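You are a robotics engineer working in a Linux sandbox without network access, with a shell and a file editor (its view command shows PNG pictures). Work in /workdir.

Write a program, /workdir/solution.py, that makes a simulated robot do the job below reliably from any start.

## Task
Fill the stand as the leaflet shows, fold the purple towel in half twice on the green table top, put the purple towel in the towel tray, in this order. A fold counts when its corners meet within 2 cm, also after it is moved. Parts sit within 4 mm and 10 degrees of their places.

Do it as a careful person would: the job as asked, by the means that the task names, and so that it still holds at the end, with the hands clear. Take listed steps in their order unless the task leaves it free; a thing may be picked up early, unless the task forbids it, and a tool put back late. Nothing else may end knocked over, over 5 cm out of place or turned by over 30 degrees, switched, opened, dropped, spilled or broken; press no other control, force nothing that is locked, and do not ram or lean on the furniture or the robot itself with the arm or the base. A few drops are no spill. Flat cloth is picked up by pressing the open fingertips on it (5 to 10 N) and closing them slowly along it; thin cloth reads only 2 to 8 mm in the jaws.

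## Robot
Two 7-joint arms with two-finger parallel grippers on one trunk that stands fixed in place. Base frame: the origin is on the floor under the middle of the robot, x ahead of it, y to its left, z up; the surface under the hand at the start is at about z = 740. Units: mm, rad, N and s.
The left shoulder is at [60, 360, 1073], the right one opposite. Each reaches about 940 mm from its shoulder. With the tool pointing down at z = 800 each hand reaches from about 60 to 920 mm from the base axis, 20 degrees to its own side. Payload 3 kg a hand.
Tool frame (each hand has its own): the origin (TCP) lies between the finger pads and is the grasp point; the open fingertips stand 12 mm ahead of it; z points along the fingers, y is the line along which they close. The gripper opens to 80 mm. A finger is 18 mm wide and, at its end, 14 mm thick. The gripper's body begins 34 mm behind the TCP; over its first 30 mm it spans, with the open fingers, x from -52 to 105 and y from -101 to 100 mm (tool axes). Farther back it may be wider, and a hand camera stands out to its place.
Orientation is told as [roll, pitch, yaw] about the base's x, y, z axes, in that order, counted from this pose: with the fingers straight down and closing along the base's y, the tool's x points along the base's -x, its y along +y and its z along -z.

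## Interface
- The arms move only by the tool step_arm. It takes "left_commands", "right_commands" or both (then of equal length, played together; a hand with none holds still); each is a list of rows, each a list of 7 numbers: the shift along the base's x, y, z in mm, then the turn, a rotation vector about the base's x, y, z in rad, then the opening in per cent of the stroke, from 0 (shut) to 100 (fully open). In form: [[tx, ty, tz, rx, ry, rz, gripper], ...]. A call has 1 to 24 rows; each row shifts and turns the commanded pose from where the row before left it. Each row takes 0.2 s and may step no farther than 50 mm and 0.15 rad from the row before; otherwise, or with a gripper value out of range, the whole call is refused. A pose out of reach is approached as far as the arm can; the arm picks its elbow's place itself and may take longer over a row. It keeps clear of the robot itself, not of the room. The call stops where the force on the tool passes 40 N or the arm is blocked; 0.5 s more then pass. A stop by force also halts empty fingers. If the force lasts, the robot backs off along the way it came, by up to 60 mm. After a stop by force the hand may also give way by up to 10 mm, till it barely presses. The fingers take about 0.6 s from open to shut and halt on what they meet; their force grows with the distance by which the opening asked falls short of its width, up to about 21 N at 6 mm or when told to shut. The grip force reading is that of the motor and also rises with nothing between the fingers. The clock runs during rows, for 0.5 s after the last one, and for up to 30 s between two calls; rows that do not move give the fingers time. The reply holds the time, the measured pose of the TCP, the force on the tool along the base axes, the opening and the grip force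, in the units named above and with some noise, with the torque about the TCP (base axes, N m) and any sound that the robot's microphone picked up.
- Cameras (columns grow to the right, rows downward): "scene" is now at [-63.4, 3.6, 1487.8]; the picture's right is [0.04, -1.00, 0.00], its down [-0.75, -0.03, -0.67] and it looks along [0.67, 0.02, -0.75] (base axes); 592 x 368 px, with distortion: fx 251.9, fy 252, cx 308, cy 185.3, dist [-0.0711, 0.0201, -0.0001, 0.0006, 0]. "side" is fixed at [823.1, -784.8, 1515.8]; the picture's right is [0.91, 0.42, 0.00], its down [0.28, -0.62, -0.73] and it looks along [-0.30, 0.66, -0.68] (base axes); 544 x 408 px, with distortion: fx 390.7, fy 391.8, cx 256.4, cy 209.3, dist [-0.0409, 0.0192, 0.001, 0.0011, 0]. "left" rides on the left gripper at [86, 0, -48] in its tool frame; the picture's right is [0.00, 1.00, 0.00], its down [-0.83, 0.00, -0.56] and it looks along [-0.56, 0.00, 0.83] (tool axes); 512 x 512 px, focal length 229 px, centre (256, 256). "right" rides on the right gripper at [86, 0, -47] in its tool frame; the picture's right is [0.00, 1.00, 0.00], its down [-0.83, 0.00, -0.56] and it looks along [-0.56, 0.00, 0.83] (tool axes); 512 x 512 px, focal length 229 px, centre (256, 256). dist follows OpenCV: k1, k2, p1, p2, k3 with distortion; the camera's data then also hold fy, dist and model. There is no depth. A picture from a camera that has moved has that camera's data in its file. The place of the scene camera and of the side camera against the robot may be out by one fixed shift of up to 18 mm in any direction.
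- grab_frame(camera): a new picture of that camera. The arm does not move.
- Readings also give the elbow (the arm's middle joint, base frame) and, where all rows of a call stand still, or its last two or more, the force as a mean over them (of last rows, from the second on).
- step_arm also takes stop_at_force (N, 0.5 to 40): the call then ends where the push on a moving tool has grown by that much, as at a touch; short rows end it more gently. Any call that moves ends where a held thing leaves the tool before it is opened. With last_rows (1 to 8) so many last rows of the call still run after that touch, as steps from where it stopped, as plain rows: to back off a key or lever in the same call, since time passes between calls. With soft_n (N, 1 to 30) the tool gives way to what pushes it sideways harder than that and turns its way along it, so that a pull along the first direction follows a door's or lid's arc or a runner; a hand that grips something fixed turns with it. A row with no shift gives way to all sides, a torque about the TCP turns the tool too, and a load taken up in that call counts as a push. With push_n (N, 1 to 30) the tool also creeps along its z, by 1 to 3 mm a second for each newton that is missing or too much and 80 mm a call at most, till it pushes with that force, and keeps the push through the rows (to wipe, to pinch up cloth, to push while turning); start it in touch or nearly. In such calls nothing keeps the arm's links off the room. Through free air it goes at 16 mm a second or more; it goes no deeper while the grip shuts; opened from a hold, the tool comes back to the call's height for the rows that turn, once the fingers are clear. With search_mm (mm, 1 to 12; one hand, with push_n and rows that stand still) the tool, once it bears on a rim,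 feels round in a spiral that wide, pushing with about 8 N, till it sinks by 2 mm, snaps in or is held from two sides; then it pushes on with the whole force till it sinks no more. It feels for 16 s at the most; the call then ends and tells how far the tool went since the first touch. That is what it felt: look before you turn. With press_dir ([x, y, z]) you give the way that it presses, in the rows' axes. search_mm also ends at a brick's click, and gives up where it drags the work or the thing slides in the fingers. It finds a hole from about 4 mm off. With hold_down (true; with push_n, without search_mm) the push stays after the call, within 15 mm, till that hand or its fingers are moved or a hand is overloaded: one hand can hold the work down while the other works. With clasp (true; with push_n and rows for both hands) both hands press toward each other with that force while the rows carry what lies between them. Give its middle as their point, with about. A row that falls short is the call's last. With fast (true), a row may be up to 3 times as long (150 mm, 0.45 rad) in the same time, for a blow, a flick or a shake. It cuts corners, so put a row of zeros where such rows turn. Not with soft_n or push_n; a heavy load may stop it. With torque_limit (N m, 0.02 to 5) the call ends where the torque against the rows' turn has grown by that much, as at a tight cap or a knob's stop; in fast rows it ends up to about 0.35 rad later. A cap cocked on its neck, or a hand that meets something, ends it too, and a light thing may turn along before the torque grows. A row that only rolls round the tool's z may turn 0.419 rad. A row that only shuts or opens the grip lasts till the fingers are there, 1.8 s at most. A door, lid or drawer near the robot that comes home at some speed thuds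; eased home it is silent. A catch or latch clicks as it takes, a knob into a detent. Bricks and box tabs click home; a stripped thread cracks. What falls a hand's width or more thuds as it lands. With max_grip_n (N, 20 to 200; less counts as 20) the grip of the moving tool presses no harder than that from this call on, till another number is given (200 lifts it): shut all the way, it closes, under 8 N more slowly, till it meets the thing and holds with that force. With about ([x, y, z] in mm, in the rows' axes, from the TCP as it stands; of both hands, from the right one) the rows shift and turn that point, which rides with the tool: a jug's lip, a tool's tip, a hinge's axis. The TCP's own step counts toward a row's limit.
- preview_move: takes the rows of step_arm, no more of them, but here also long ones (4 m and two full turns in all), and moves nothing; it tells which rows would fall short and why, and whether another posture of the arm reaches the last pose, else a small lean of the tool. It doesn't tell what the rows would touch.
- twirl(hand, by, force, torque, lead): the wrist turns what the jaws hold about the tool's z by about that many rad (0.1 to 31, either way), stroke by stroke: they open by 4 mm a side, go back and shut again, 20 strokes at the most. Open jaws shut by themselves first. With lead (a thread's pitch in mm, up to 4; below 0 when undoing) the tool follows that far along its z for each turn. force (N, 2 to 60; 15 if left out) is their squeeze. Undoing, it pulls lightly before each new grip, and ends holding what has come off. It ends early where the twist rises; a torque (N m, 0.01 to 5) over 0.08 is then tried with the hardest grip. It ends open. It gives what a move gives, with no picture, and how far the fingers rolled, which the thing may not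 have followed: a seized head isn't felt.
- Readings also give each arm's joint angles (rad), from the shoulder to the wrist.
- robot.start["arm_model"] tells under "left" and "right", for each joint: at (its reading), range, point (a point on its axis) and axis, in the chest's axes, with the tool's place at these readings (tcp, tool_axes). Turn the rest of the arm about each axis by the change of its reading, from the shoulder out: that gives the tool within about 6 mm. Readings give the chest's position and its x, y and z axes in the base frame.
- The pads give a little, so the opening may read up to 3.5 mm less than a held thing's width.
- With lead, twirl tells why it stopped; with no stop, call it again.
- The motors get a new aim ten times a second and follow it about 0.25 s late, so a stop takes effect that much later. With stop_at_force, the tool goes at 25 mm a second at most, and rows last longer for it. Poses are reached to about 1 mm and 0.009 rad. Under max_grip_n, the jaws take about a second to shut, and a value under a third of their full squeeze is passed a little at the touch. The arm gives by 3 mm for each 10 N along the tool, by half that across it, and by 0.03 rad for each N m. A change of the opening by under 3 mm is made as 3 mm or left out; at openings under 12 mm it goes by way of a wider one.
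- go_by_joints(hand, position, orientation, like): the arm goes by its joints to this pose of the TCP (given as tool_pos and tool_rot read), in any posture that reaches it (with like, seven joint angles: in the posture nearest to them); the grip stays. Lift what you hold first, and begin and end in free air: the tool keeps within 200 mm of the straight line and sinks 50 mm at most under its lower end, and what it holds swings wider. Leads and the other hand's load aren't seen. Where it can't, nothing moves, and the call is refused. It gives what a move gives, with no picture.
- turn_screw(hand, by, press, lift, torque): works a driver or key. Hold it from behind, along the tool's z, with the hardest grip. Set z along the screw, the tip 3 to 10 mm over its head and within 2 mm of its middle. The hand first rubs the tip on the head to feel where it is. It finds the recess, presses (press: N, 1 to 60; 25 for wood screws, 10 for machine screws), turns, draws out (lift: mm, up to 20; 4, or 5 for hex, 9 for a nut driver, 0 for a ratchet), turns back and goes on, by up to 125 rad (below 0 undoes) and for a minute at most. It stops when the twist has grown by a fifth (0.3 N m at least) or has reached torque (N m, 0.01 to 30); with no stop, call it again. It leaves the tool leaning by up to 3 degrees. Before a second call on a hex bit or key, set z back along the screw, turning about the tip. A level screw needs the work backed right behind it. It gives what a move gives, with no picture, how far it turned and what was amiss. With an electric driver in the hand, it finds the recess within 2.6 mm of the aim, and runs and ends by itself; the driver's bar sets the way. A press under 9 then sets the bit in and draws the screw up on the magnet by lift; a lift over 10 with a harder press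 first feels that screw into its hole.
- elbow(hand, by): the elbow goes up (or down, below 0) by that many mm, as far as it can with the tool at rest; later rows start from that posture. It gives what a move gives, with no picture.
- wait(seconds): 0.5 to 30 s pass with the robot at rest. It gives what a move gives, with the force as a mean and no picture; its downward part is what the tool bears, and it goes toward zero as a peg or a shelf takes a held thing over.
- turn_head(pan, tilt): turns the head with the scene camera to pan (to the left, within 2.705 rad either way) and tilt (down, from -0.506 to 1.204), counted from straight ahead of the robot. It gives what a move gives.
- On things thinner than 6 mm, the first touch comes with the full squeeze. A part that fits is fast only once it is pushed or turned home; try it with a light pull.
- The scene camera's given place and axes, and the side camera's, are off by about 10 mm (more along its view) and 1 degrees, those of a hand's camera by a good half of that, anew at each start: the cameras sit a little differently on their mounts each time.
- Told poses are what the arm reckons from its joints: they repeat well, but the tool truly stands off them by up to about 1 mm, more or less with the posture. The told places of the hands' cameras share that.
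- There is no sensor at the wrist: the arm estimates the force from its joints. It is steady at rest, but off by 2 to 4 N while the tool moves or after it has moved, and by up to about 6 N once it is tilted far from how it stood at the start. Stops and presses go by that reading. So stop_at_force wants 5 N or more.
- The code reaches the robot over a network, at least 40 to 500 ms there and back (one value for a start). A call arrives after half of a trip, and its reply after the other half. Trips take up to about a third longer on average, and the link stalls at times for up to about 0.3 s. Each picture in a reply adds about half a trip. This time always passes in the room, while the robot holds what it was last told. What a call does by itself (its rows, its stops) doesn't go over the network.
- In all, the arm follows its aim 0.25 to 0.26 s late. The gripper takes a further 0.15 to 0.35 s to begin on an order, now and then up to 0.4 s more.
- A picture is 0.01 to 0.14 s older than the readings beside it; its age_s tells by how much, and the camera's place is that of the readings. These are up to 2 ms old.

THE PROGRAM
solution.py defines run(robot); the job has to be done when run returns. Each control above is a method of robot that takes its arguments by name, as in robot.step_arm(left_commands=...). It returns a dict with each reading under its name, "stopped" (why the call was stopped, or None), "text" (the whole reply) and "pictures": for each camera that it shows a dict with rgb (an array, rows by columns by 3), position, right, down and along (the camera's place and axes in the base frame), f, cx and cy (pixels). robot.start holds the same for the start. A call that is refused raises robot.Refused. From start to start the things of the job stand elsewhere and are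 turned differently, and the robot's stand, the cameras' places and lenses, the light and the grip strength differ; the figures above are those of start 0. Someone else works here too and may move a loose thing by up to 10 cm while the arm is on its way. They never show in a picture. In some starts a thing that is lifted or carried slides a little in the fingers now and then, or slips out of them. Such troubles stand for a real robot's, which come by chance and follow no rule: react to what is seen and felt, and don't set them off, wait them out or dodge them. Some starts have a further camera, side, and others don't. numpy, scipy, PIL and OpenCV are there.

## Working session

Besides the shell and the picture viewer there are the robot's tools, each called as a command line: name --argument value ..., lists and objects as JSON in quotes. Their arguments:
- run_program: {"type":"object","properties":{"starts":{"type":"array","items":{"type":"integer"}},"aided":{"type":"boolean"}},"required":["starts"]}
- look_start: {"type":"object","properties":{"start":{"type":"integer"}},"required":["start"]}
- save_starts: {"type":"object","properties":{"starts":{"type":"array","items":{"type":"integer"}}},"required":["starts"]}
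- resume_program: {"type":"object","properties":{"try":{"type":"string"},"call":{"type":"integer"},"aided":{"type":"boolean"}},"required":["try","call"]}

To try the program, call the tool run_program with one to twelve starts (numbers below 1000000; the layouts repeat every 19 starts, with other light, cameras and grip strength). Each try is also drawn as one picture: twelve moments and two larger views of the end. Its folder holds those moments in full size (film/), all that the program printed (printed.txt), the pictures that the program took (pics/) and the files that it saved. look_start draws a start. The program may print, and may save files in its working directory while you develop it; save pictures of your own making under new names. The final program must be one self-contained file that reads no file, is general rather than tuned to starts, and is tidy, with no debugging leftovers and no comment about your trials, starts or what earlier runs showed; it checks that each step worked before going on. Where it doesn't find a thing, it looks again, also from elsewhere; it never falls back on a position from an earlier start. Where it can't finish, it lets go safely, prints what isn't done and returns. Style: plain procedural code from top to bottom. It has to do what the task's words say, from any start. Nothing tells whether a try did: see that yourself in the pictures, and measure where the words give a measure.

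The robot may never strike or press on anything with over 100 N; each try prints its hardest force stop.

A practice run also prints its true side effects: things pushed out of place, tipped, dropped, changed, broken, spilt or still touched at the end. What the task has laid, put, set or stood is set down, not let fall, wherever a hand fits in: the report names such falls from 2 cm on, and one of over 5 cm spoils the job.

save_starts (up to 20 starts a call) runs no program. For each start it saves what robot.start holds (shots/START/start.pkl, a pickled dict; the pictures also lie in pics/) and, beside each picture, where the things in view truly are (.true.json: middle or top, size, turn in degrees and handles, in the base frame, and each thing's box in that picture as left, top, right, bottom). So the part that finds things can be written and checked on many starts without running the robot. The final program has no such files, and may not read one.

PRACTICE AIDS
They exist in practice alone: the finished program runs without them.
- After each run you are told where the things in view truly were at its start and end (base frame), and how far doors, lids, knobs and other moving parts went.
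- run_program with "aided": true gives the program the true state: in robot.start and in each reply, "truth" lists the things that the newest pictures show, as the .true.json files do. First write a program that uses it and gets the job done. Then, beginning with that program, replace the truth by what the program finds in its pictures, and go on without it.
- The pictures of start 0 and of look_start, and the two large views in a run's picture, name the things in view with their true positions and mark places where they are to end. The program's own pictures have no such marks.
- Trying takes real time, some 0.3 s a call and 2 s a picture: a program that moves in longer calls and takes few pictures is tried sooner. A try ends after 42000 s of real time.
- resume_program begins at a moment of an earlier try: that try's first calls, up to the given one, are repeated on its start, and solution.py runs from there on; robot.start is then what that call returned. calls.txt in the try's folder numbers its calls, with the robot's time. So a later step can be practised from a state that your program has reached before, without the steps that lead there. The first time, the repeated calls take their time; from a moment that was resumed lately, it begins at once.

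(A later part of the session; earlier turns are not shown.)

```bash
cd /workdir && cat src/p3_stand.py
```

```text
# ---------------------------------------------------------------- the table and what is on it

SURVEYS = (((380, 330), (560, 210)), ((340, 480), (480, 300), (640, 200)), ((420, 220), (600, 400)))


def survey(bot, spots):
    """Pictures of the whole table, from both hands."""
    views = []
    for x, y in spots:
        travel(bot, {hand: pose_at((x, y * SIDE[hand]), 1130, 0.0, 0.15) for hand in HANDS}, opening=STROKE)
        views += [look(bot, hand) for hand in HANDS]
    return views


def find_table(views):
    """The lowest and highest x and y of the green top."""
    xs, ys = np.arange(100, 1100, 8), np.arange(-1000, 1000, 8)
    spots = at_height(lattice(xs, ys), TABLE)
    green = np.any([colours_at(view, spots) == GREEN for view in views], axis=0).reshape(len(xs), len(ys))
    green = cv2.morphologyEx(green.astype(np.uint8), cv2.MORPH_OPEN, np.ones((5, 5), np.uint8))
    top = spots[largest_patch(green).ravel(), :2]
    return np.percentile(top, [0.1, 99.9], axis=0) if len(top) else None


def largest_patch(mask):
    count, labels, stats, _ = cv2.connectedComponentsWithStats(mask.astype(np.uint8))
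    return labels == 1 + np.argmax(stats[1:, cv2.CC_STAT_AREA]) if count > 1 else labels > 0


def inside(spots, place, half_x, half_y):
    """Which spots lie in a rectangle about the place."""
    return np.all(np.abs(turned(spots - place[:2], -place[2])) < (half_x, half_y), axis=-1)


def table_spots(scene, spacing, margin=0.0):
    (x0, y0), (x1, y1) = scene.table
    return lattice(np.arange(x0 + margin, x1 - margin, spacing), np.arange(y0 + margin, y1 - margin, spacing))


def open_spots(scene, spacing, margin=0.0):
    """Spots of the table off the stand, the tray and the leaflet."""
    spots = table_spots(scene, spacing, margin)
    behind_edge = placed([150, 0], scene.leaflet.place)
    return spots[~(inside(spots, scene.stand.place, 64 + margin, 98 + margin)
                   | inside(spots, scene.tray.place, 110 + margin, 150 + margin)
                   | inside(spots, np.r_[behind_edge, scene.leaflet.place[2]], 150 + margin, 210 + margin))]


def find_furnishings(scene, views):
    """Note where the table, the stand, the tray and the leaflet are; tells whether all were seen."""
    scene.table = find_table(views)
    if scene.table is None:
        return False
    spots = table_spots(scene, 10)
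    for thing, least, size in ((scene.tray, 0.75, (130, 170)), (scene.stand, 0.7, (70, 100)),
                               (scene.leaflet, 0.7, (0, 0))):
        thing.place, score = find(views, thing.look, spots, 10)
        if score < least:
            return False
        spots = spots[~inside(spots, thing.place, *size)]
    return True


def find_loose_parts(scene, views):
    """Note roughly where the parts are that aren't in the stand yet."""
    for view in views:
        points = table_points(view)
        view.colour[np.any((points < scene.table[0] + 12) | (points > scene.table[1] - 12), axis=-1)] = 0
        for thing in (scene.leaflet, scene.tray):
            hull = placed(thing.hull, thing.place)
            pixels = project(view, hull[(hull - view.origin) @ view.axes[2] > 50])
            if len(pixels):
                cv2.fillConvexPoly(view.colour, cv2.convexHull(pixels.astype(np.int32)), 0)
    spots = open_spots(scene, 6, 10)
    for part in scene.parts:
        if not part.seated:
            place, score = find(views, part.hint, spots, 6)
            part.place, part.lift = place if score > 0.1 else None, 0.0
    spots = at_height(open_spots(scene, 12), TABLE + 20)
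    colours = np.array([colours_at(view, spots) for view in views])
    scene.towel = spots[2 * np.sum(colours == PURPLE, axis=0) > np.count_nonzero(colours, axis=0)]


def obstacles(scene, *without):
    """Points on the things that a hand has to keep clear of."""
    hulls = [(thing, thing.hull) for thing in (scene.stand, scene.tray, scene.leaflet)]
    hulls += [(part, part.stance.hull + [0, 0, part.lift]) for part in scene.parts]
    return np.vstack([placed(hull, thing.place) for thing, hull in hulls
                      if thing.place is not None and not any(thing is other for other in without)])


def clearance(pose, gap, points):
    """The least distance of the hand from the points; below 0 where they meet."""
    local = (points - pose[:3]) @ tool_axes(pose)
    local[:, 1] = np.abs(local[:, 1])
    boxes = np.array([[(-9, gap / 2, -6), (9, gap / 2 + 16, 12)], [(-11, gap / 2, -34), (11, gap / 2 + 25, -6)],
                      [(-26, -103, -110), (26, 103, -34)], [(-54, -19, -100), (110, 19, -42)],
                      [(-46, -98, -156), (46, 98, -100)], [(-70, -70, -280), (70, 70, -150)]])
    beyond = np.maximum(boxes[:, :1] - local, local - boxes[:, 1:])
    return (np.linalg.norm(np.maximum(beyond, 0), axis=2) + np.minimum(beyond.max(axis=2), 0)).min(initial=np.inf)


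def can_take(hand, pose):
    """Whether the pose lies within the hand's reach and the turn of its wrist."""
    return reach_margin(hand, pose) > 0 and abs(pose[3] - middle_yaw(hand, pose)) < 2.6


def calibration_poses(scene, hand, thing, distance):
    """Free poses from which the hand's camera sees the thing in many ways."""
    target, points = at_height(thing.place[:2], STAND_TOP), obstacles(scene)
    poses = []
    for turn, pitch, nearer in ((1.7, 0.4, 0.92), (0.8, 0.0, 1.0), (0.0, 0.55, 0.83), (-0.8, 0.0, 1.0),
                                (-1.6, 0.55, 0.72), (-2.3, 0.1, 1.0)):
        yaw = middle_yaw(hand, target) + SIDE[hand] * turn
        tries = [viewpoint(target, yaw, pitch * share, distance * (1 + (nearer - 1) * share))
                 for share in (1.0, 0.6, 0.3)]
        poses += [pose for pose in tries if can_take(hand, pose) and clearance(pose, STROKE, points) > 35
                  and pose[2] > TRAVEL - 10][:1]
    return poses


def calibrate_cameras(bot, scene):
    """Calibrate the left camera on the stand and the right one on the tray."""
    targets = {"left": (scene.stand, 240), "right": (scene.tray, 340)}
    poses = {hand: calibration_poses(scene, hand, *target) for hand, target in targets.items()}
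    views = {hand: [] for hand in targets}
    while any(poses.values()):
        goals = {hand: poses[hand].pop() for hand in poses if poses[hand]}
        travel(bot, goals, level=TABLE + 190)
        for hand in goals:
            views[hand].append(look(bot, hand))
    return all([calibrate(bot, views[hand], thing) for hand, (thing, _) in targets.items()])


def look_round(bot, scene):
    """Find everything on the table and calibrate the cameras."""
    for spots in SURVEYS:
        views = survey(bot, spots)
        if find_furnishings(scene, views):
            if calibrate_cameras(bot, scene):
                views = [correct_view(view, bot.mount_error[view.hand]) for view in views]
                scene.table = find_table(views)
                scene.leaflet.place = find(views, LEAFLET.look, spots_round(scene.leaflet.place, 30, 5), 5)[0]
                find_loose_parts(scene, views)
                return
    raise Unfinished("the stand, the tray and the leaflet were not all found")


# ---------------------------------------------------------------- filling the stand

SEAT_DEPTH = STAND_FLOOR - TABLE
CARRY_LIFT = 96.0
LEANS = (0.0, 0.14, -0.14, 0.28, -0.28, 0.52, -0.52)


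def seat_of(scene, part):
    return np.r_[placed(part.seat, scene.stand.place), scene.stand.place[2]]


def note_place(scene, thing, place):
    """Note a thing's new place; the parts in the stand go with it."""
    thing.place = place
    for part in scene.parts:
        if part.seated:
            part.place = seat_of(scene, part)


def follow_furnishings(scene, views):
    """Note where the views show that the tray or the stand has been moved."""
    views = [SimpleNamespace(**{**vars(view), "colour": view.colour * (view.colour != PURPLE)}) for view in views]
    for thing in (scene.tray, scene.stand):
        still_there = likeness(views, thing.look, thing.place[None, :2], thing.place[2])[0]
        if still_there < 0.7:
            place, score = find(views, thing.look, spots_round(thing.place, 120, 10), 10)
            if score > max(0.75, still_there + 0.2):
                note_place(scene, thing, place)


def is_round(part):
    return len(part.stance.look.turns) == 1


def rate_holds(place, turns, grip, gap, points):
    """The poses of the hand with this grip on a part at the place, turned in these ways, the best first.

    A grip is the hand's turn against the part, its lean, its offset and its height over the table.
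    """
    grip_turn, lean, offset, height = grip
    points = points[np.linalg.norm(points[:, :2] - place[:2], axis=1) < 330]
    holds = []
    for turn in turns:
        yaw = wrist_yaw("left", place, place[2] + turn + grip_turn)
        pose = pose_at(place[:2] + offset * heading(yaw), TABLE + height, yaw, lean)
        if can_take("left", pose) and can_take("left", raised(pose, CARRY_LIFT)):
            room = clearance(pose, gap, points)
            worth = min(room, 8) + 0.2 * min(room, 20) - 0.5 * abs(yaw - middle_yaw("left", pose))
            if room > 2:
                holds.append(SimpleNamespace(worth=worth, pose=pose, place=place + [0, 0, turn]))
    return sorted(holds, key=lambda hold: -hold.worth)


def free_spot(scene, part):
    """An open place in easy reach of the left hand, turned so that the part is easy to take there."""
    spots = open_spots(scene, 20, 60)
    spots = spots[np.abs(np.linalg.norm(spots - shoulder("left")[:2], axis=1) - 480) < 140]
    points = np.vstack([obstacles(scene, part)[::3], scene.towel])[:, :2]
    room = np.linalg.norm(spots[:, None] - points, axis=2).min(axis=1)
    spot = spots[np.argmax(np.minimum(room, 120) - 0.05 * np.linalg.norm(spots - part.place[:2], axis=1))]
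    return np.r_[spot, middle_yaw("left", spot) - part.stance.holds[0][0]]


def plan_moves(scene, part, aim, holds):
    """Ways to "seat" the part, or to "tip" or "shift" it onto a free spot, the best first."""
    stance, any_turn = part.stance, ALL_ROUND[::2]
    at_pick = np.vstack([obstacles(scene, part), scene.towel[:0] if aim == "shift" else scene.towel])
    at_goal = obstacles(scene, part, scene.stand) if aim == "seat" else np.vstack([at_pick, scene.towel])
    goal = seat_of(scene, part) if aim == "seat" else free_spot(scene, part)
    goal_turns = (any_turn if is_round(part) or aim == "tip" else
                  (0.0, np.pi) if aim == "seat" else np.linspace(-1.3, 1.3, 9))
    plans = []
    for (turn, offset, width), lean in product(holds, stance.tipping[:1] if aim == "tip" else LEANS):
        height = stance.grip_height + 3 * abs(np.sin(lean))
        grip = (turn, lean, offset, height)
        goal_grip = ((turn, stance.tipping[1], 0.0, stance.tipping[2]) if aim == "tip" else
                     (turn, lean, offset, height + SEAT_DEPTH * (aim == "seat")))
        picks = rate_holds(part.place, any_turn if is_round(part) else (0.0,), (turn, lean, offset, height + part.lift),
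                           min(width + 24, STROKE), at_pick)
        puts = rate_holds(goal, goal_turns, goal_grip, min(width + 8, STROKE), at_goal) if picks else []
        plans += [SimpleNamespace(part=part, aim=aim, pick=picks[0].pose, put=put.pose, place=put.place, grip=grip,
                                  width=width, worth=picks[0].worth + put.worth - 12 * abs(lean) - 0.1 * abs(offset))
                  for put in (puts[::2] if aim == "tip" else puts[:1])]
    return sorted(plans, key=lambda plan: -plan.worth)


def neighbours(scene, part, within):
    """The other loose parts that are near this one."""
    return [other for other in scene.parts if other is not part and not other.seated and other.place is not None
            and np.linalg.norm(other.place[:2] - part.place[:2]) < within]


def choose_move(bot, scene, part):
    """The best move that the arm can follow: toward the part's seat, or else one that makes room for that."""
    stance = part.stance
    tipping_holds = stance.holds[:2 if part.name == "soap" else 1]
    options = [(part, "tip", tipping_holds) if stance.tipping else (part, "seat", stance.holds),
               (part, "shift", stance.holds),
               *((other, "shift", other.stance.holds) for other in neighbours(scene, part, 95)),
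               (part, "shift", stance.tight_holds)]
    for option in options:
        for plan in plan_moves(scene, *option)[:12]:
            over_pick, over_put = raised(plan.pick, CARRY_LIFT), raised(plan.put, CARRY_LIFT)
            if can_follow(bot, {"left": [over_pick, plan.pick, over_pick, over_put, plan.put]}):
                return plan
    raise Unfinished(f"the {part.name} is out of reach")


def camera_over(target, pose, height):
    """The pose shifted so that the camera is this high straight above the target."""
    return np.r_[target + [0, 0, height] - tool_axes(pose) @ CAMERA_IN_TOOL, pose[3:]]


def look_down(bot, scene, target, yaws):
    """A picture from straight above the target, with the first of the yaws that fits; None if none does."""
    points = obstacles(scene)
    poses = [camera_over(target, pose_at(target, 0, wrist_yaw("left", target, yaw), pitch), 135)
             for pitch in (0.0, 0.3) for yaw in yaws]
    poses = [at_level(pose, max(pose[2], TRAVEL - 25)) for pose in poses]
    poses = [pose for pose in poses if can_take("left", pose) and clearance(pose, STROKE, points) > 15]
    return look(bot, "left") if poses and travel(bot, {"left": poses[0]}, opening=STROKE) else None


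def measure_part(view, part, reach=45):
    """Note how and exactly where the part is, near where it was last seen; tells whether it is there."""
    fits = []
    for stance in part.stances[:1] if part.seated else part.stances:
        place, score = find([view], stance.look, spots_round(part.place, reach, 3), 3, part.lift)
        agree = 0.4 * (score > 0.86)
        if stance.edges:
            place, _, agree = fit_edges(view, stance.edges, place, part.lift)
        if score > 0.68 and agree > 0.35:
            fits.append((score + agree / 3, stance, place))
    if fits:
        _, part.stance, part.place = max(fits, key=lambda fit: fit[0])
    return bool(fits)


def inspect_part(bot, scene, part, reach=45):
    """Look at the part from straight above and measure it and its neighbours; tells whether it is there."""
    for _ in range(2):
        target = at_height(part.place[:2], TABLE + part.stances[0].height + part.lift)
        view = look_down(bot, scene, target, tool_pose(bot, "left")[3] + np.array([0, 0.6, -0.6, 1.2, -1.2, 2, -2, 3]))
        if not (view and measure_part(view, part, reach)):
            return False
        if np.linalg.norm(part.place[:2] - target[:2]) < 15:
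            break
    for other in () if part.seated else neighbours(scene, part, 110):
        measure_part(view, other, 18)
    return True


def find_mouth(bot, scene, beaker):
    """Look at both ends of the lying beaker and note the darker one as its top."""
    shades = []
    for yaw in beaker.place[2] + np.array([0, np.pi]):
        end = at_height(beaker.place[:2] + 37 * heading(yaw), TABLE + beaker.lift + 25)
        view = look_down(bot, scene, end + np.r_[105 * heading(yaw), 0], yaw + np.pi + np.array([1, -1, 0, 1.4, -1.4]))
        disc = end + turned(lattice([0], [-9, 0, 9], [-3, 4, 11]), yaw)
        shades.append(np.median(sample(view, view.tone[..., 2], disc)) if view else np.nan)
    ahead, behind = np.nan_to_num(shades, nan=-0.45)
    beaker.place[2] += np.pi * (behind < ahead)


def found_on_stand(bot, scene, part):
    """Look for the part on top of the stand and in its hollows."""
    for lift in (STAND_TOP - TABLE, SEAT_DEPTH + 3):
        part.place, part.lift = scene.stand.place, lift
        if inspect_part(bot, scene, part, 96) and inside(part.place[:2], scene.stand.place, 64, 98):
            return True
    part.place, part.lift = None, 0.0
    return False


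def locate_part(bot, scene, part):
    """Find the part anew and measure it."""
    for spots in ((), *SURVEYS):
        if spots:
            views = survey(bot, spots)
            follow_furnishings(scene, views)
            find_loose_parts(scene, views)
            park(bot, ["right"])
        if part.place is not None and inspect_part(bot, scene, part) or spots and found_on_stand(bot, scene, part):
            if part.name == "beaker" and part.stance.tipping:
                find_mouth(bot, scene, part)
            return
    raise Unfinished(f"the {part.name} was not found")


def settle(bot, hand, pose):
    """Bring the hand to the pose as exactly as it goes."""
    for _ in range(2):
        if not arrived(bot, hand, pose, 0.7):
            move(bot, {hand: pose})


def has_part(bot, plan):
    """Whether the fingers are shut on the part; after a stop they are given time to close."""
    if bot.opening["left"]:
        return False
    if bot.reply["stopped"]:
        set_fingers(bot, ["left"], [0])
    return abs(finger_gap(bot, "left") - plan.width + 1.5) < 5


def let_go(bot, plan):
    set_fingers(bot, ["left"], [min(plan.width + 8, STROKE)] * 2)
    pose = tool_pose(bot, "left")
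    move(bot, {"left": at_level(pose, max(pose[2], TRAVEL))}, step=30)


def pick_part(bot, plan):
    """Take the part, if it still is where it was measured, and lift it."""
    part = plan.part
    above = at_level(plan.pick, TABLE + part.lift + part.stance.height + 25)
    if not travel(bot, {"left": above}, opening=min(plan.width + 24, STROKE)):
        return False
    scores = likeness([look(bot, "left")], part.stance.look, spots_round(part.place, 21, 3), part.place[2], part.lift)
    if scores[len(scores) // 2] < max(0.4, 0.7 * scores.max()):
        return False
    if move(bot, {"left": plan.pick}, stop_at_force=9):
        settle(bot, "left", plan.pick)
    if tool_pose(bot, "left")[2] < plan.pick[2] + (14 if part.lift else 3):
        set_fingers(bot, ["left"], [min(plan.width + 4, STROKE), 0], max_grip_n=20)
    if has_part(bot, plan):
        move(bot, {"left": raised(plan.pick, CARRY_LIFT)}, step=30)
        part.lift = 0.0
    if has_part(bot, plan):
        return True
    let_go(bot, plan)
    return False


def measure_stand(bot, scene, pose):
    """Look at the stand with the hand turned and raised as in the pose; tells whether it is there."""
    over = at_level(camera_over(at_height(scene.stand.place[:2], STAND_TOP), pose, 0), pose[2])
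    over[:2] -= 45 * heading(pose[3])
    points = obstacles(scene)
    for share in (1.0, 0.7, 0.4, 0.0):
        goal = pose + share * (over - pose)
        if can_take("left", goal) and clearance(goal, STROKE, points) > 10:
            break
    move(bot, {"left": goal}, step=30)
    view = look(bot, "left")
    for reach in (0, 130):
        place = find([view], STAND.look, spots_round(scene.stand.place, reach, 8), 8)[0] if reach else scene.stand.place
        place, _, agree = fit_edges(view, STAND.edges, place)
        if agree > 0.25:
            note_place(scene, scene.stand, place)
            return True
    return False


def insert_part(bot, scene, plan):
    """Carry the held part to its seat and set it in; tells whether it went down into it."""
    planned_for = scene.stand.place
    if not (measure_stand(bot, scene, raised(plan.put, CARRY_LIFT - SEAT_DEPTH)) and has_part(bot, plan)):
        return False
    home = plan.put + [0, 0, 0, near_angle(scene.stand.place[2] - planned_for[2], 0.0), 0, 0]
    home[:2] = placed(turned(plan.put[:2] - planned_for[:2], -planned_for[2]), scene.stand.place)
    over_rim = raised(home, STAND_TOP - STAND_FLOOR + 17)
    move(bot, {"left": [raised(home, CARRY_LIFT - SEAT_DEPTH), over_rim]}, step=25)
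    if not has_part(bot, plan):
        return False
    settle(bot, "left", over_rim)
    move(bot, {"left": raised(home, -1)}, step=4, stop_at_force=6)
    if has_part(bot, plan) and tool_pose(bot, "left")[2] > home[2] + 4:
        send(bot, {"left": [[0.0] * 7] * 4}, push_n=7, search_mm=5)
    return tool_pose(bot, "left")[2] < home[2] + 11


def set_down(bot, plan, pose):
    """Carry the held part to the pose on the table and leave it there."""
    now = tool_pose(bot, "left")
    level = max(now[2], pose[2] + CARRY_LIFT)
    if move(bot, {"left": [at_level(now, level), at_level(pose, level), raised(pose, 25)]}, step=25):
        move(bot, {"left": raised(pose, -5)}, step=5, stop_at_force=6)
    let_go(bot, plan)


def sits_in_stand(bot, scene, part):
    """Look whether the part sits in its place; before a second look the stand is measured anew."""
    for again in (False, True):
        if again:
            measure_stand(bot, scene, at_level(tool_pose(bot, "left"), TABLE + 150))
        part.place, part.stance, part.seated, part.lift = seat_of(scene, part), part.stances[0], True, SEAT_DEPTH
        if inspect_part(bot, scene, part) and np.linalg.norm(part.place[:2] - seat_of(scene, part)[:2]) < 4:
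            return True
    part.place, part.seated, part.lift = None, False, 0.0
    return False


def seat_part(bot, scene, part):
    """Put one part in its place in the stand and see that it sits there."""
    for _ in range(12):
        locate_part(bot, scene, part)
        plan = choose_move(bot, scene, part)
        if not pick_part(bot, plan):
            continue
        if plan.aim != "seat":
            set_down(bot, plan, plan.put)
            plan.part.place = plan.place
        elif insert_part(bot, scene, plan):
            let_go(bot, plan)
            if sits_in_stand(bot, scene, part):
                return
        elif has_part(bot, plan):
            aside = rate_holds(free_spot(scene, part), ALL_ROUND, plan.grip, plan.width + 8, obstacles(scene, part))
            set_down(bot, plan, aside[0].pose if aside else plan.pick)
            part.place = aside[0].place if aside else part.place
        else:
            let_go(bot, plan)
            part.place = None
    raise Unfinished(f"the {part.name} is not in the stand")


def fill_stand(bot, scene):
    """Seat the parts in their order; those seated before are looked at once more."""
    park(bot, ["right"])
    for part in scene.parts:
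        if not (part.seated and sits_in_stand(bot, scene, part)):
            seat_part(bot, scene, part)
```

```bash
cd /workdir && cat src/p4_spread.py
```

```text
# ---------------------------------------------------------------- seeing the towel

TOWEL_LENGTH, TOWEL_WIDTH = 457.0, 274.0
DIAGONAL = float(np.hypot(TOWEL_LENGTH, TOWEL_WIDTH))
STRIP, PACKET = (136.0, 453.0), (138.0, 228.0)
CELL = 2.0
SPACING = 3.0


def even_outline(points):
    """A closed line as evenly spaced points, counterclockwise."""
    points = gaussian_filter1d(points, 1.0, axis=0, mode="wrap")
    points = points if cv2.contourArea(points.astype(np.float32), True) > 0 else points[::-1]
    points = np.vstack([points, points[:1]])
    lengths = np.r_[0, np.cumsum(np.linalg.norm(np.diff(points, axis=0), axis=1))]
    marks = np.arange(0, lengths[-1], SPACING)
    return np.c_[np.interp(marks, lengths, points[:, 0]), np.interp(marks, lengths, points[:, 1])]


def fit_line(points):
    """The direction of the best line, from the first point to the last, and the scatter about it."""
    _, spread, directions = np.linalg.svd(points - points.mean(axis=0))
    return directions[0] * np.sign(directions[0] @ (points[-1] - points[0])), spread[1] / np.sqrt(len(points))


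def outline_corners(outline, cloth):
    """Where the outline juts out: the tip, its angle and legs, the way inward and how unlike a flat corner it is."""
    back, ahead = np.roll(outline, 12, axis=0) - outline, np.roll(outline, -12, axis=0) - outline
    angles = (np.arctan2(back[:, 1], back[:, 0]) - np.arctan2(ahead[:, 1], ahead[:, 0])) % (2 * np.pi)
    corners = []
    for index in np.flatnonzero((angles == minimum_filter1d(angles, 21, mode="wrap")) & (angles < 2.4)):
        legs, scatter = zip(*(fit_line(np.take(outline, index + way * np.arange(3, 24), axis=0, mode="wrap"))
                              for way in (1, -1)))
        near = cloth[np.linalg.norm(cloth - outline[index], axis=1) < 60]
        corners.append(SimpleNamespace(tip=outline[index], angle=angles[index], legs=legs,
                                       inward=unit(near.mean(axis=0) - outline[index]),
                                       flaw=abs(legs[0] @ legs[1]) / 0.3 + max(scatter) / 3))
    return corners


def towel_shape(scene, views, z=TABLE + 4):
    """What the views show of the towel from above, at this height; None where they show none."""
    (x0, y0), (x1, y1) = scene.table
    xs, ys = np.arange(x0 - 40, x1, CELL), np.arange(y0, y1, CELL)
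    cells = lattice(xs, ys).reshape(len(xs), len(ys), 2)
    tint = np.fmin.reduce([sample(view, view.tone[..., :2].min(axis=2), at_height(cells, z)) for view in views])
    patch = binary_fill_holes(largest_patch(tint > 0.24))
    if patch.sum() * CELL ** 2 < 5000:
        return None
    fine = cv2.resize(patch.astype(np.uint8) * 255, None, fx=4, fy=4, interpolation=cv2.INTER_LINEAR) > 127
    border = max(cv2.findContours(fine.astype(np.uint8), cv2.RETR_EXTERNAL, cv2.CHAIN_APPROX_NONE)[0], key=len)
    outline = even_outline(cells[0, 0] + CELL * (border[::4, 0, ::-1] - 1.5) / 4)
    cloth = cells[patch]
    place, half = best_rectangle(outline)
    return SimpleNamespace(views=views, outline=outline, cloth=cloth, middle=cloth.mean(axis=0), place=place,
                           size=2 * half, area=len(cloth) * CELL ** 2, corners=outline_corners(outline, cloth),
                           whole=np.isfinite(tint[binary_dilation(patch)]).all())


def best_rectangle(outline):
    """The rectangle that fits the outline: its place, with y along its length, and its half sizes."""
    middle, sizes, degrees = cv2.minAreaRect(outline.astype(np.float32))
    yaw = near_angle(np.radians(degrees) + (np.pi / 2 if sizes[0] > sizes[1] else 0), 0.0, np.pi)
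    fit = least_squares(lambda v: np.max(np.abs(turned(outline - v[:2], -v[2])) - v[3:], axis=1),
                        [*middle, yaw, min(sizes) / 2, max(sizes) / 2], loss="soft_l1", x_scale=[1, 1, 0.01, 1, 1])
    return fit.x[:3], fit.x[3:]


def rectangle_corners(towel):
    """The outline's four corners: near and far at its right end, near and far at its left end."""
    corners = []
    for along, across in lattice([-1, 1], [-1, 1]):
        index = np.argmax(towel.outline @ turned((across, along), towel.place[2]))
        legs = [np.take(towel.outline, index + way * np.arange(3, 12), axis=0, mode="wrap") for way in (1, -1)]
        local = [turned(leg - towel.place[:2], -towel.place[2]) for leg in legs]
        side, end = local if along * across < 0 else local[::-1]
        corners.append(placed((side[:, 0].mean(), end[:, 1].mean()), towel.place))
    return np.reshape(corners, (2, 2, 2))


def raggedness(towel):
    """How far the outline and its rectangle lie from each other at the worst."""
    local, half = turned(towel.outline - towel.place[:2], -towel.place[2]), towel.size / 2
    at_corners = np.linalg.norm(local - lattice([-1, 1], [-1, 1])[:, None] * half, axis=2).min(axis=1)
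    return max(np.abs(np.max(np.abs(local) - half, axis=1)).max(), at_corners.max())


def lies_flat(towel):
    return np.abs(towel.size - (TOWEL_WIDTH, TOWEL_LENGTH)).max() < 10 and raggedness(towel) < 12


def edge_share(towel, start, end):
    """The share of the line between two points along which an edge of the cloth shows."""
    across = np.arange(-20, 21, 2.0)[:, None] * heading(bearing(end - start) + np.pi / 2)
    probes = at_height(np.linspace(start, end, 36)[3:-3, None] + across, TABLE + 8)
    values = np.array([sample(view, view.tone[..., 2], probes) for view in towel.views])
    return np.mean(np.any(np.abs(values[..., 2:] - values[..., :-2]) > 0.07, axis=(0, 2)))


def within_reach(hand, pose):
    """The pose, shifted toward the shoulder or away from it as far as the arm needs."""
    for _ in range(40):
        outward = pose[:2] - shoulder(hand)[:2]
        if reach_margin(hand, pose) < 10:
            pose = shifted(pose, 10 * unit(outward) * np.sign(400 - np.linalg.norm(outward)))
    return pose


def see_towel(bot, scene, z=TABLE + 4):
    """Look at the towel from above with both hands."""
    views = []
    for shift in (0, 0, -120, 120):
        middle = scene.towel[:, :2].mean(axis=0) if len(scene.towel) else np.array([520.0, -50.0])
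        spots = {hand: middle + (60 + shift, 170 * SIDE[hand]) for hand in HANDS}
        travel(bot, {hand: within_reach(hand, pose_at(spots[hand], 1110, 0.0, 0.3)) for hand in HANDS}, opening=STROKE)
        views += [look(bot, hand) for hand in HANDS]
        towel = towel_shape(scene, views, z)
        scene.towel = at_height(towel.cloth[::40], TABLE + 10) if towel else np.zeros((0, 3))
        if towel and towel.whole:
            follow_furnishings(scene, views)
            return towel
    raise Unfinished("the towel was not found")


# ---------------------------------------------------------------- handling cloth

TOUCH = TABLE + 15
PINCH_GAP = 42.0
FOLD_GAP = 48.0
CLOSING_STEP = 3.6
HEM = PINCH_GAP / 2 + 10
INSET = 22.0
LEAN, STEEP_LEAN = 0.28, 0.44
STILL = np.zeros(2)


def holding(bot):
    """The hands that have something between their shut fingers."""
    return [hand for hand in HANDS if not bot.opening[hand] and finger_gap(bot, hand) > 1.2]


def pinch(bot, poses, gap=PINCH_GAP, inward=STILL):
    """Press the open fingertips on the cloth and close them along it; the one that lies inward stays in place."""
    if not travel(bot, {hand: raised(pose, 25) for hand, pose in poses.items()}, opening=gap):
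        return
    move(bot, poses, step=5, stop_at_force=7, max_grip_n=200)
    set_fingers(bot, poses, [gap] * 5, push_n=8)
    while gap > 0 and not set_fingers(bot, poses, [*np.arange(gap - CLOSING_STEP, 5, -CLOSING_STEP), 0],
                                      inward * CLOSING_STEP / 2, push_n=8):
        gap = min(gap - 2 * CLOSING_STEP, max(finger_gap(bot, hand) for hand in poses))
    set_fingers(bot, poses, [0])


def take_hold(bot, scene, poses, inward):
    """Pinch with each hand; tells whether all hold cloth.

    A hand that gets several layers pinches again more narrowly; one that gets none goes farther inward.
    """
    points = obstacles(scene)
    for deeper, gap, turn in ((0, PINCH_GAP, 0.0), (4, 30.0, 0.0), (10, 50.0, 0.0), (22, 58.0, 0.5)):
        tries = {hand: shifted(pose, deeper * inward[hand]) + [0, 0, 0, turn * SIDE[hand], 0, 0]
                 for hand, pose in poses.items() if hand not in holding(bot)}
        if tries and hands_fit(tries, points, 5, gap):
            pinch(bot, tries, gap)
            move(bot, {hand: raised(tool_pose(bot, hand), 15) for hand in tries})
            overfull = [hand for hand in tries if not deeper and finger_gap(bot, hand) > 7.2]
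            if overfull:
                release(bot, overfull)
    return set(poses) <= set(holding(bot))


def release(bot, hands, forward=STILL, gap=PINCH_GAP, draw_back=25.0):
    """Open the fingers, with the rear one staying in place, and lift them off the cloth."""
    if not set_fingers(bot, hands, np.linspace(4, gap + 8, 5)[1:], forward * (gap / 2 - 4) / 4):
        set_fingers(bot, hands, [gap + 8])
    poses = {hand: tool_pose(bot, hand) for hand in hands}
    backs = {hand: pose - np.r_[draw_back * tool_axes(pose)[:, 2], 0, 0, 0] for hand, pose in poses.items()}
    move(bot, {hand: [back, at_level(back, max(back[2], TRAVEL))] for hand, back in backs.items()}, step=30)


def give_up_hold(bot):
    """Lower what the hands still hold until it bears on something, and open them."""
    poses = {hand: tool_pose(bot, hand) for hand in holding(bot)}
    if poses:
        lows = {hand: pose_at(pose, min(pose[2], TABLE + 140), pose[3]) for hand, pose in poses.items()}
        move(bot, lows, step=30)
        move(bot, {hand: at_level(pose, TABLE + 30) for hand, pose in lows.items()}, step=5, stop_at_force=7)
    shut = [hand for hand in HANDS if not bot.opening[hand]]
    if shut:
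        release(bot, shut, gap=min(max(PINCH_GAP, *(finger_gap(bot, hand) for hand in shut)), STROKE - 8))


def drape_way(end, forward, hang, drag=55.0):
    """The poses that lay cloth, which hangs this far down from the hand, by drawing it forward to the end."""
    run = hang + drag - (end[2] - TABLE)
    stations = ((run + drag, hang + 24), (run, hang), (run - 60, hang - 25), (run - 110, hang - 60))
    return np.array([at_level(shifted(end, -back * forward), TABLE + height) for back, height in stations] + [end])


def roll_toward(pose, way):
    """The sign of the roll that points the fingers this way."""
    return np.sign(heading(pose[3] + np.pi / 2) @ way)


def edge_poses(mat, across, span, z, lean=LEAN):
    """Both hands on a line along the mat, closing across it, with their cameras outward."""
    return {hand: pose_at(placed((across, SIDE[hand] * span / 2), mat), z, mat[2] - SIDE[hand] * np.pi / 2, lean)
            for hand in HANDS}


def hands_fit(poses, points, room, gap=PINCH_GAP):
    return all(can_take(hand, pose) and clearance(pose, gap, points) > room for hand, pose in poses.items())


def ways_fit(ways, points, room, gap=PINCH_GAP):
    return all(hands_fit({hand: pose}, points, room, gap) for hand in ways for pose in ways[hand])


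def choose_mat(scene, width, near_length, far_length, workable):
    """A roomy, workable place for a towel of this size, with y along its near and its far side."""
    points = obstacles(scene)
    plan_view = points[np.unique(np.round(points[:, :2] / 12), axis=0, return_index=True)[1], :2]
    corners = np.array([(-width, near_length), (-width, -near_length), (width, far_length), (width, -far_length)]) / 2
    front, back = max(scene.table[0, 0], 235), scene.table[1, 0]

    def rate(spots, yaw):
        local = turned(plan_view, -yaw) - turned(spots, -yaw)[:, None]
        length = (near_length + far_length) / 2 + (far_length - near_length) * local[..., 0] / width
        room = np.maximum(np.abs(local[..., 0]) - width / 2, np.abs(local[..., 1]) - length / 2).min(axis=1)
        tips = spots[:, None] + turned(corners, yaw)
        off_shoulders = np.linalg.norm(np.abs(tips) - shoulder("left")[:2], axis=2) - 250
        room = np.minimum(room, np.min([tips[..., 0] - front, back - tips[..., 0], off_shoulders], axis=(0, 2)))
        worth = (np.minimum(room, 35) + 2 * np.minimum(room, 10) - 20 * abs(yaw)
                 - 0.07 * np.linalg.norm(spots - (front + 190, 0), axis=1))
        return [(value, np.r_[spot, yaw]) for value, spot in zip(worth, spots)]

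    def best(options):
        mats = (mat for _, mat in sorted(options, key=lambda option: -option[0])[:2500])
        return next((mat for mat in mats if workable(mat, points)), None)

    spots = lattice(np.arange(front + width / 2, 760, 15), np.arange(-210, 211, 15))
    rough = best([option for yaw in np.radians(np.arange(-30, 31, 10)) for option in rate(spots, yaw)])
    if rough is None:
        raise Unfinished("there is no room for the towel")
    return best([option for turn in (-0.09, 0, 0.09) for option in rate(spots_round(rough, 24, 3), rough[2] + turn)])


# ---------------------------------------------------------------- spreading the towel

EDGE_SPAN, DIAGONAL_SPAN = TOWEL_LENGTH - 2 * INSET, DIAGONAL - 70
LAST_HEIGHT, LAST_ROLL = 45.0, 0.5


def span_of(bot):
    return np.linalg.norm(tool_pose(bot, "left")[:3] - tool_pose(bot, "right")[:3])


def spreading_ways(mat, lead, span):
    """Ways that lay the hanging towel forward (lead 1) or backward (-1) on the mat.

    At their end the fingers point ahead, so that the hem beyond them isn't tucked under.
    """
    forward, ways = lead * heading(mat[2]), {}
    for hand, end in edge_poses(mat, lead * (TOWEL_WIDTH / 2 - HEM - 12), span, TABLE + LAST_HEIGHT).items():
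        way = drape_way(end, forward, TOWEL_WIDTH - HEM + 20)
        way = np.insert(way, 4, 0.4 * way[3] + 0.6 * way[4], axis=0)
        way[4:, 5] = LAST_ROLL * roll_toward(end, forward)
        ways[hand] = [within_reach(hand, pose) for pose in way[:-1]] + [way[-1]]
    return ways


def lay_between_hands(bot, mat, lead, longest):
    """Draw the towel taut between both hands, hanging free, and lay it down."""
    def starts(span):
        return {hand: way[0] for hand, way in spreading_ways(mat, lead, span).items()}

    poses = {hand: tool_pose(bot, hand) for hand in HANDS}
    move(bot, {hand: [at_level((3 * poses[hand] + start) / 4, max(poses[hand][2], TABLE + 170)), start]
               for hand, start in starts(min(span_of(bot), longest) - 8).items()}, step=30)
    taut = len(holding(bot)) < 2 or not move(bot, starts(longest), step=2.5, stop_at_force=6)
    ways = spreading_ways(mat, lead, span_of(bot) - 8 * taut)
    for stage in (slice(None), slice(-2, None)):
        if move(bot, {hand: way[stage] for hand, way in ways.items()}, step=22):
            release(bot, HANDS, lead * heading(mat[2]))
            return


def corner_pose(scene, hand, spot, yaw, turns=(0, 0.3, -0.3, 0.6, -0.6)):
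    """A pose to pinch at the spot with about this yaw that keeps clear of other things; None if there is none."""
    points = obstacles(scene)
    tries = [pose_at(spot, TOUCH, wrist_yaw(hand, spot, yaw + turn), lean)
             for turn in turns for lean in (LEAN, 0.0, STEEP_LEAN)]
    return next((pose for pose in tries if hands_fit({hand: pose}, points, 10)), None)


def tip_pose(scene, hand, corner):
    """A pose to pinch across a corner, if it can be with the camera toward the tip."""
    return corner_pose(scene, hand, corner.tip + 40 * corner.inward, bearing(corner.inward),
                       (0, 0.4, -0.4, 0.8, -0.8, np.pi, np.pi + 0.5, np.pi - 0.5))


def plan_edges(scene, towel):
    """Pairs of corners that look like the ends of a long edge, the best first, with the poses to pinch them."""
    plans = []
    for right, left in permutations(towel.corners, 2):
        chord = left.tip - right.tip
        distance, along = np.linalg.norm(chord), unit(chord)
        flat = [corner for corner, way in ((right, along), (left, -along))
                if corner.flaw < 1.4 and max(leg @ way for leg in corner.legs) > 0.97]
        if not (flat and along[1] > 0.55 and -75 < distance - TOWEL_LENGTH < 25):
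            continue
        forward = turned(along, -np.pi / 2)
        lead = -np.sign(flat[0].inward @ forward)
        corners, poses = {"left": left, "right": right}, {}
        for hand, corner in corners.items():
            square = -SIDE[hand] * INSET * along - lead * HEM * forward
            spot = corner.tip + (square if corner.flaw < 1.4 else 40 * corner.inward)
            poses[hand] = corner_pose(scene, hand, spot, bearing(-SIDE[hand] * along))
        if all(pose is not None for pose in poses.values()):
            worth = 3 * edge_share(towel, right.tip, left.tip) + len(flat) - abs(distance - TOWEL_LENGTH) / 60
            plans.append(SimpleNamespace(worth=worth, poses=poses, lead=lead,
                                         inward={hand: corner.inward for hand, corner in corners.items()}))
    return sorted(plans, key=lambda plan: -plan.worth)


def lay_by_edge(bot, scene, plan):
    """Take the towel by the ends of a long edge and lay it open."""
    def workable(mat, points):
        lines = (edge_poses(mat, across, EDGE_SPAN, TOUCH) for across in np.array([-1, 0, 1]) * (TOWEL_WIDTH / 2 - HEM))
        return (all(hands_fit(line, points, 6) for line in lines)
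                and ways_fit(spreading_ways(mat, plan.lead, EDGE_SPAN), points, 5))

    mat = choose_mat(scene, TOWEL_WIDTH, TOWEL_LENGTH, TOWEL_LENGTH, workable)
    if take_hold(bot, scene, plan.poses, plan.inward):
        scene.towel = at_height(mat[None, :2], TABLE)
        lay_between_hands(bot, mat, plan.lead, EDGE_SPAN)


def take_corner(bot, scene, corners):
    """Pinch the first of the corners that a hand can get at; returns that hand, or None."""
    for corner in corners:
        for hand in HANDS if corner.tip[1] > 60 else HANDS[::-1]:
            pose = tip_pose(scene, hand, corner)
            if pose is not None:
                park(bot, [OTHER[hand]])
                return hand if take_hold(bot, scene, {hand: pose}, {hand: corner.inward}) else None
    raise Unfinished("no corner of the towel is in reach")


def trail(bot, hand, mat, hang, last_height):
    """Hang the towel from the hand and lower it along the mat, so that its lowest tip trails; returns the way forward."""
    forward, now = SIDE[hand] * heading(mat[2] + np.pi / 2), tool_pose(bot, hand)
    way = drape_way(pose_at(mat[:2] + 130 * forward, TABLE + last_height, mat[2] - SIDE[hand] * np.pi / 2), forward, hang)
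    way += within_reach(hand, way[0]) - way[0]
    move(bot, {hand: [raised(now, 80), at_level((now + way[0]) / 2, TABLE + 400), way[0]]}, step=30)
    move(bot, {hand: way[1:]}, step=22)
    return forward


def hindmost(corners, forward):
    return sorted(corners, key=lambda corner: corner.tip @ forward + 25 * corner.angle)


def take_trailing_tip(bot, scene, hand, forward):
    """Pinch the tip that trails behind the other hand, if it lies far enough behind."""
    held = tool_pose(bot, OTHER[hand])
    over_tip = pose_at(held[:2] - 280 * forward, TABLE + 220, wrist_yaw(hand, held, held[3] + np.pi))
    if not travel(bot, {hand: within_reach(hand, over_tip)}, opening=STROKE):
        return False
    lying = towel_shape(scene, [look(bot, hand)], TABLE + 8)
    for corner in hindmost(lying.corners if lying else [], forward):
        pose = tip_pose(scene, hand, corner)
        if (held[:2] - corner.tip) @ forward > 145 and pose is not None:
            return take_hold(bot, scene, {hand: pose}, {hand: corner.inward})
    return False


def lay_by_diagonal(bot, scene, towel):
    """Take the towel by two opposite corners and lay it down.

    Wherever it hangs from, its lowest tip is a true corner; if it hangs short, that tip is taken instead.
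    """
    mat = choose_mat(scene, TOWEL_WIDTH, DIAGONAL, DIAGONAL - 140,
                     lambda mat, points: ways_fit(spreading_ways(mat, -1, DIAGONAL_SPAN), points, 10))
    corners = sorted(towel.corners, key=lambda corner: 15 * corner.angle - np.linalg.norm(corner.tip - towel.middle)
                     - corner.tip @ scene.loose_corner)
    for _ in range(3):
        hand = take_corner(bot, scene, corners)
        if not hand:
            return
        scene.towel = at_height(mat[None, :2], TABLE)
        forward = trail(bot, hand, mat, DIAGONAL - 25, 290)
        if hand not in holding(bot):
            return
        if take_trailing_tip(bot, scene, OTHER[hand], forward):
            lay_between_hands(bot, mat, -1, DIAGONAL_SPAN)
            return
        park(bot, [OTHER[hand]])
        trail(bot, hand, mat, 330, 45)
        give_up_hold(bot)
        corners = hindmost(see_towel(bot, scene).corners, forward)


def hem_poses(scene, towel):
    """Both hands on the middles of the flat towel's short hems; None if they don't fit there."""
    right, left = rectangle_corners(towel).mean(axis=1)
    line, span = np.r_[(right + left) / 2, bearing(left - right) - np.pi / 2], np.linalg.norm(left - right) - 2 * INSET
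    tries = [edge_poses(line, 0, span, TOUCH, lean) for lean in (LEAN, STEEP_LEAN)]
    return next((poses for poses in tries if hands_fit(poses, obstacles(scene), 6, FOLD_GAP)), None)


def spread_towel(bot, scene):
    """Lift and lay the towel by its corners until it lies flat, with room to fold it.

    Held by two opposite corners it comes to lie folded along the diagonal, which shows the ends of a long edge.
    Held by those it comes to lie open.
    """
    best_share, idle = 0.0, 0
    for _ in range(30):
        towel = see_towel(bot, scene)
        if lies_flat(towel) and hem_poses(scene, towel):
            return towel
        share = towel.area / (TOWEL_LENGTH * TOWEL_WIDTH)
        best_share, idle = (share, 0) if share > best_share + 0.04 else (best_share, idle + 1)
        plans = plan_edges(scene, towel) if idle < (2 if share < 0.8 else 6) else []
        if plans:
            likely = [plan for plan in plans if plan.worth > plans[0].worth - 1.2][:2]
            lay_by_edge(bot, scene, likely[idle % len(likely)])
        else:
            lay_by_diagonal(bot, scene, towel)
            best_share = 0.0
        give_up_hold(bot)
        scene.loose_corner = np.zeros(2)
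    raise Unfinished("the towel could not be spread")
```

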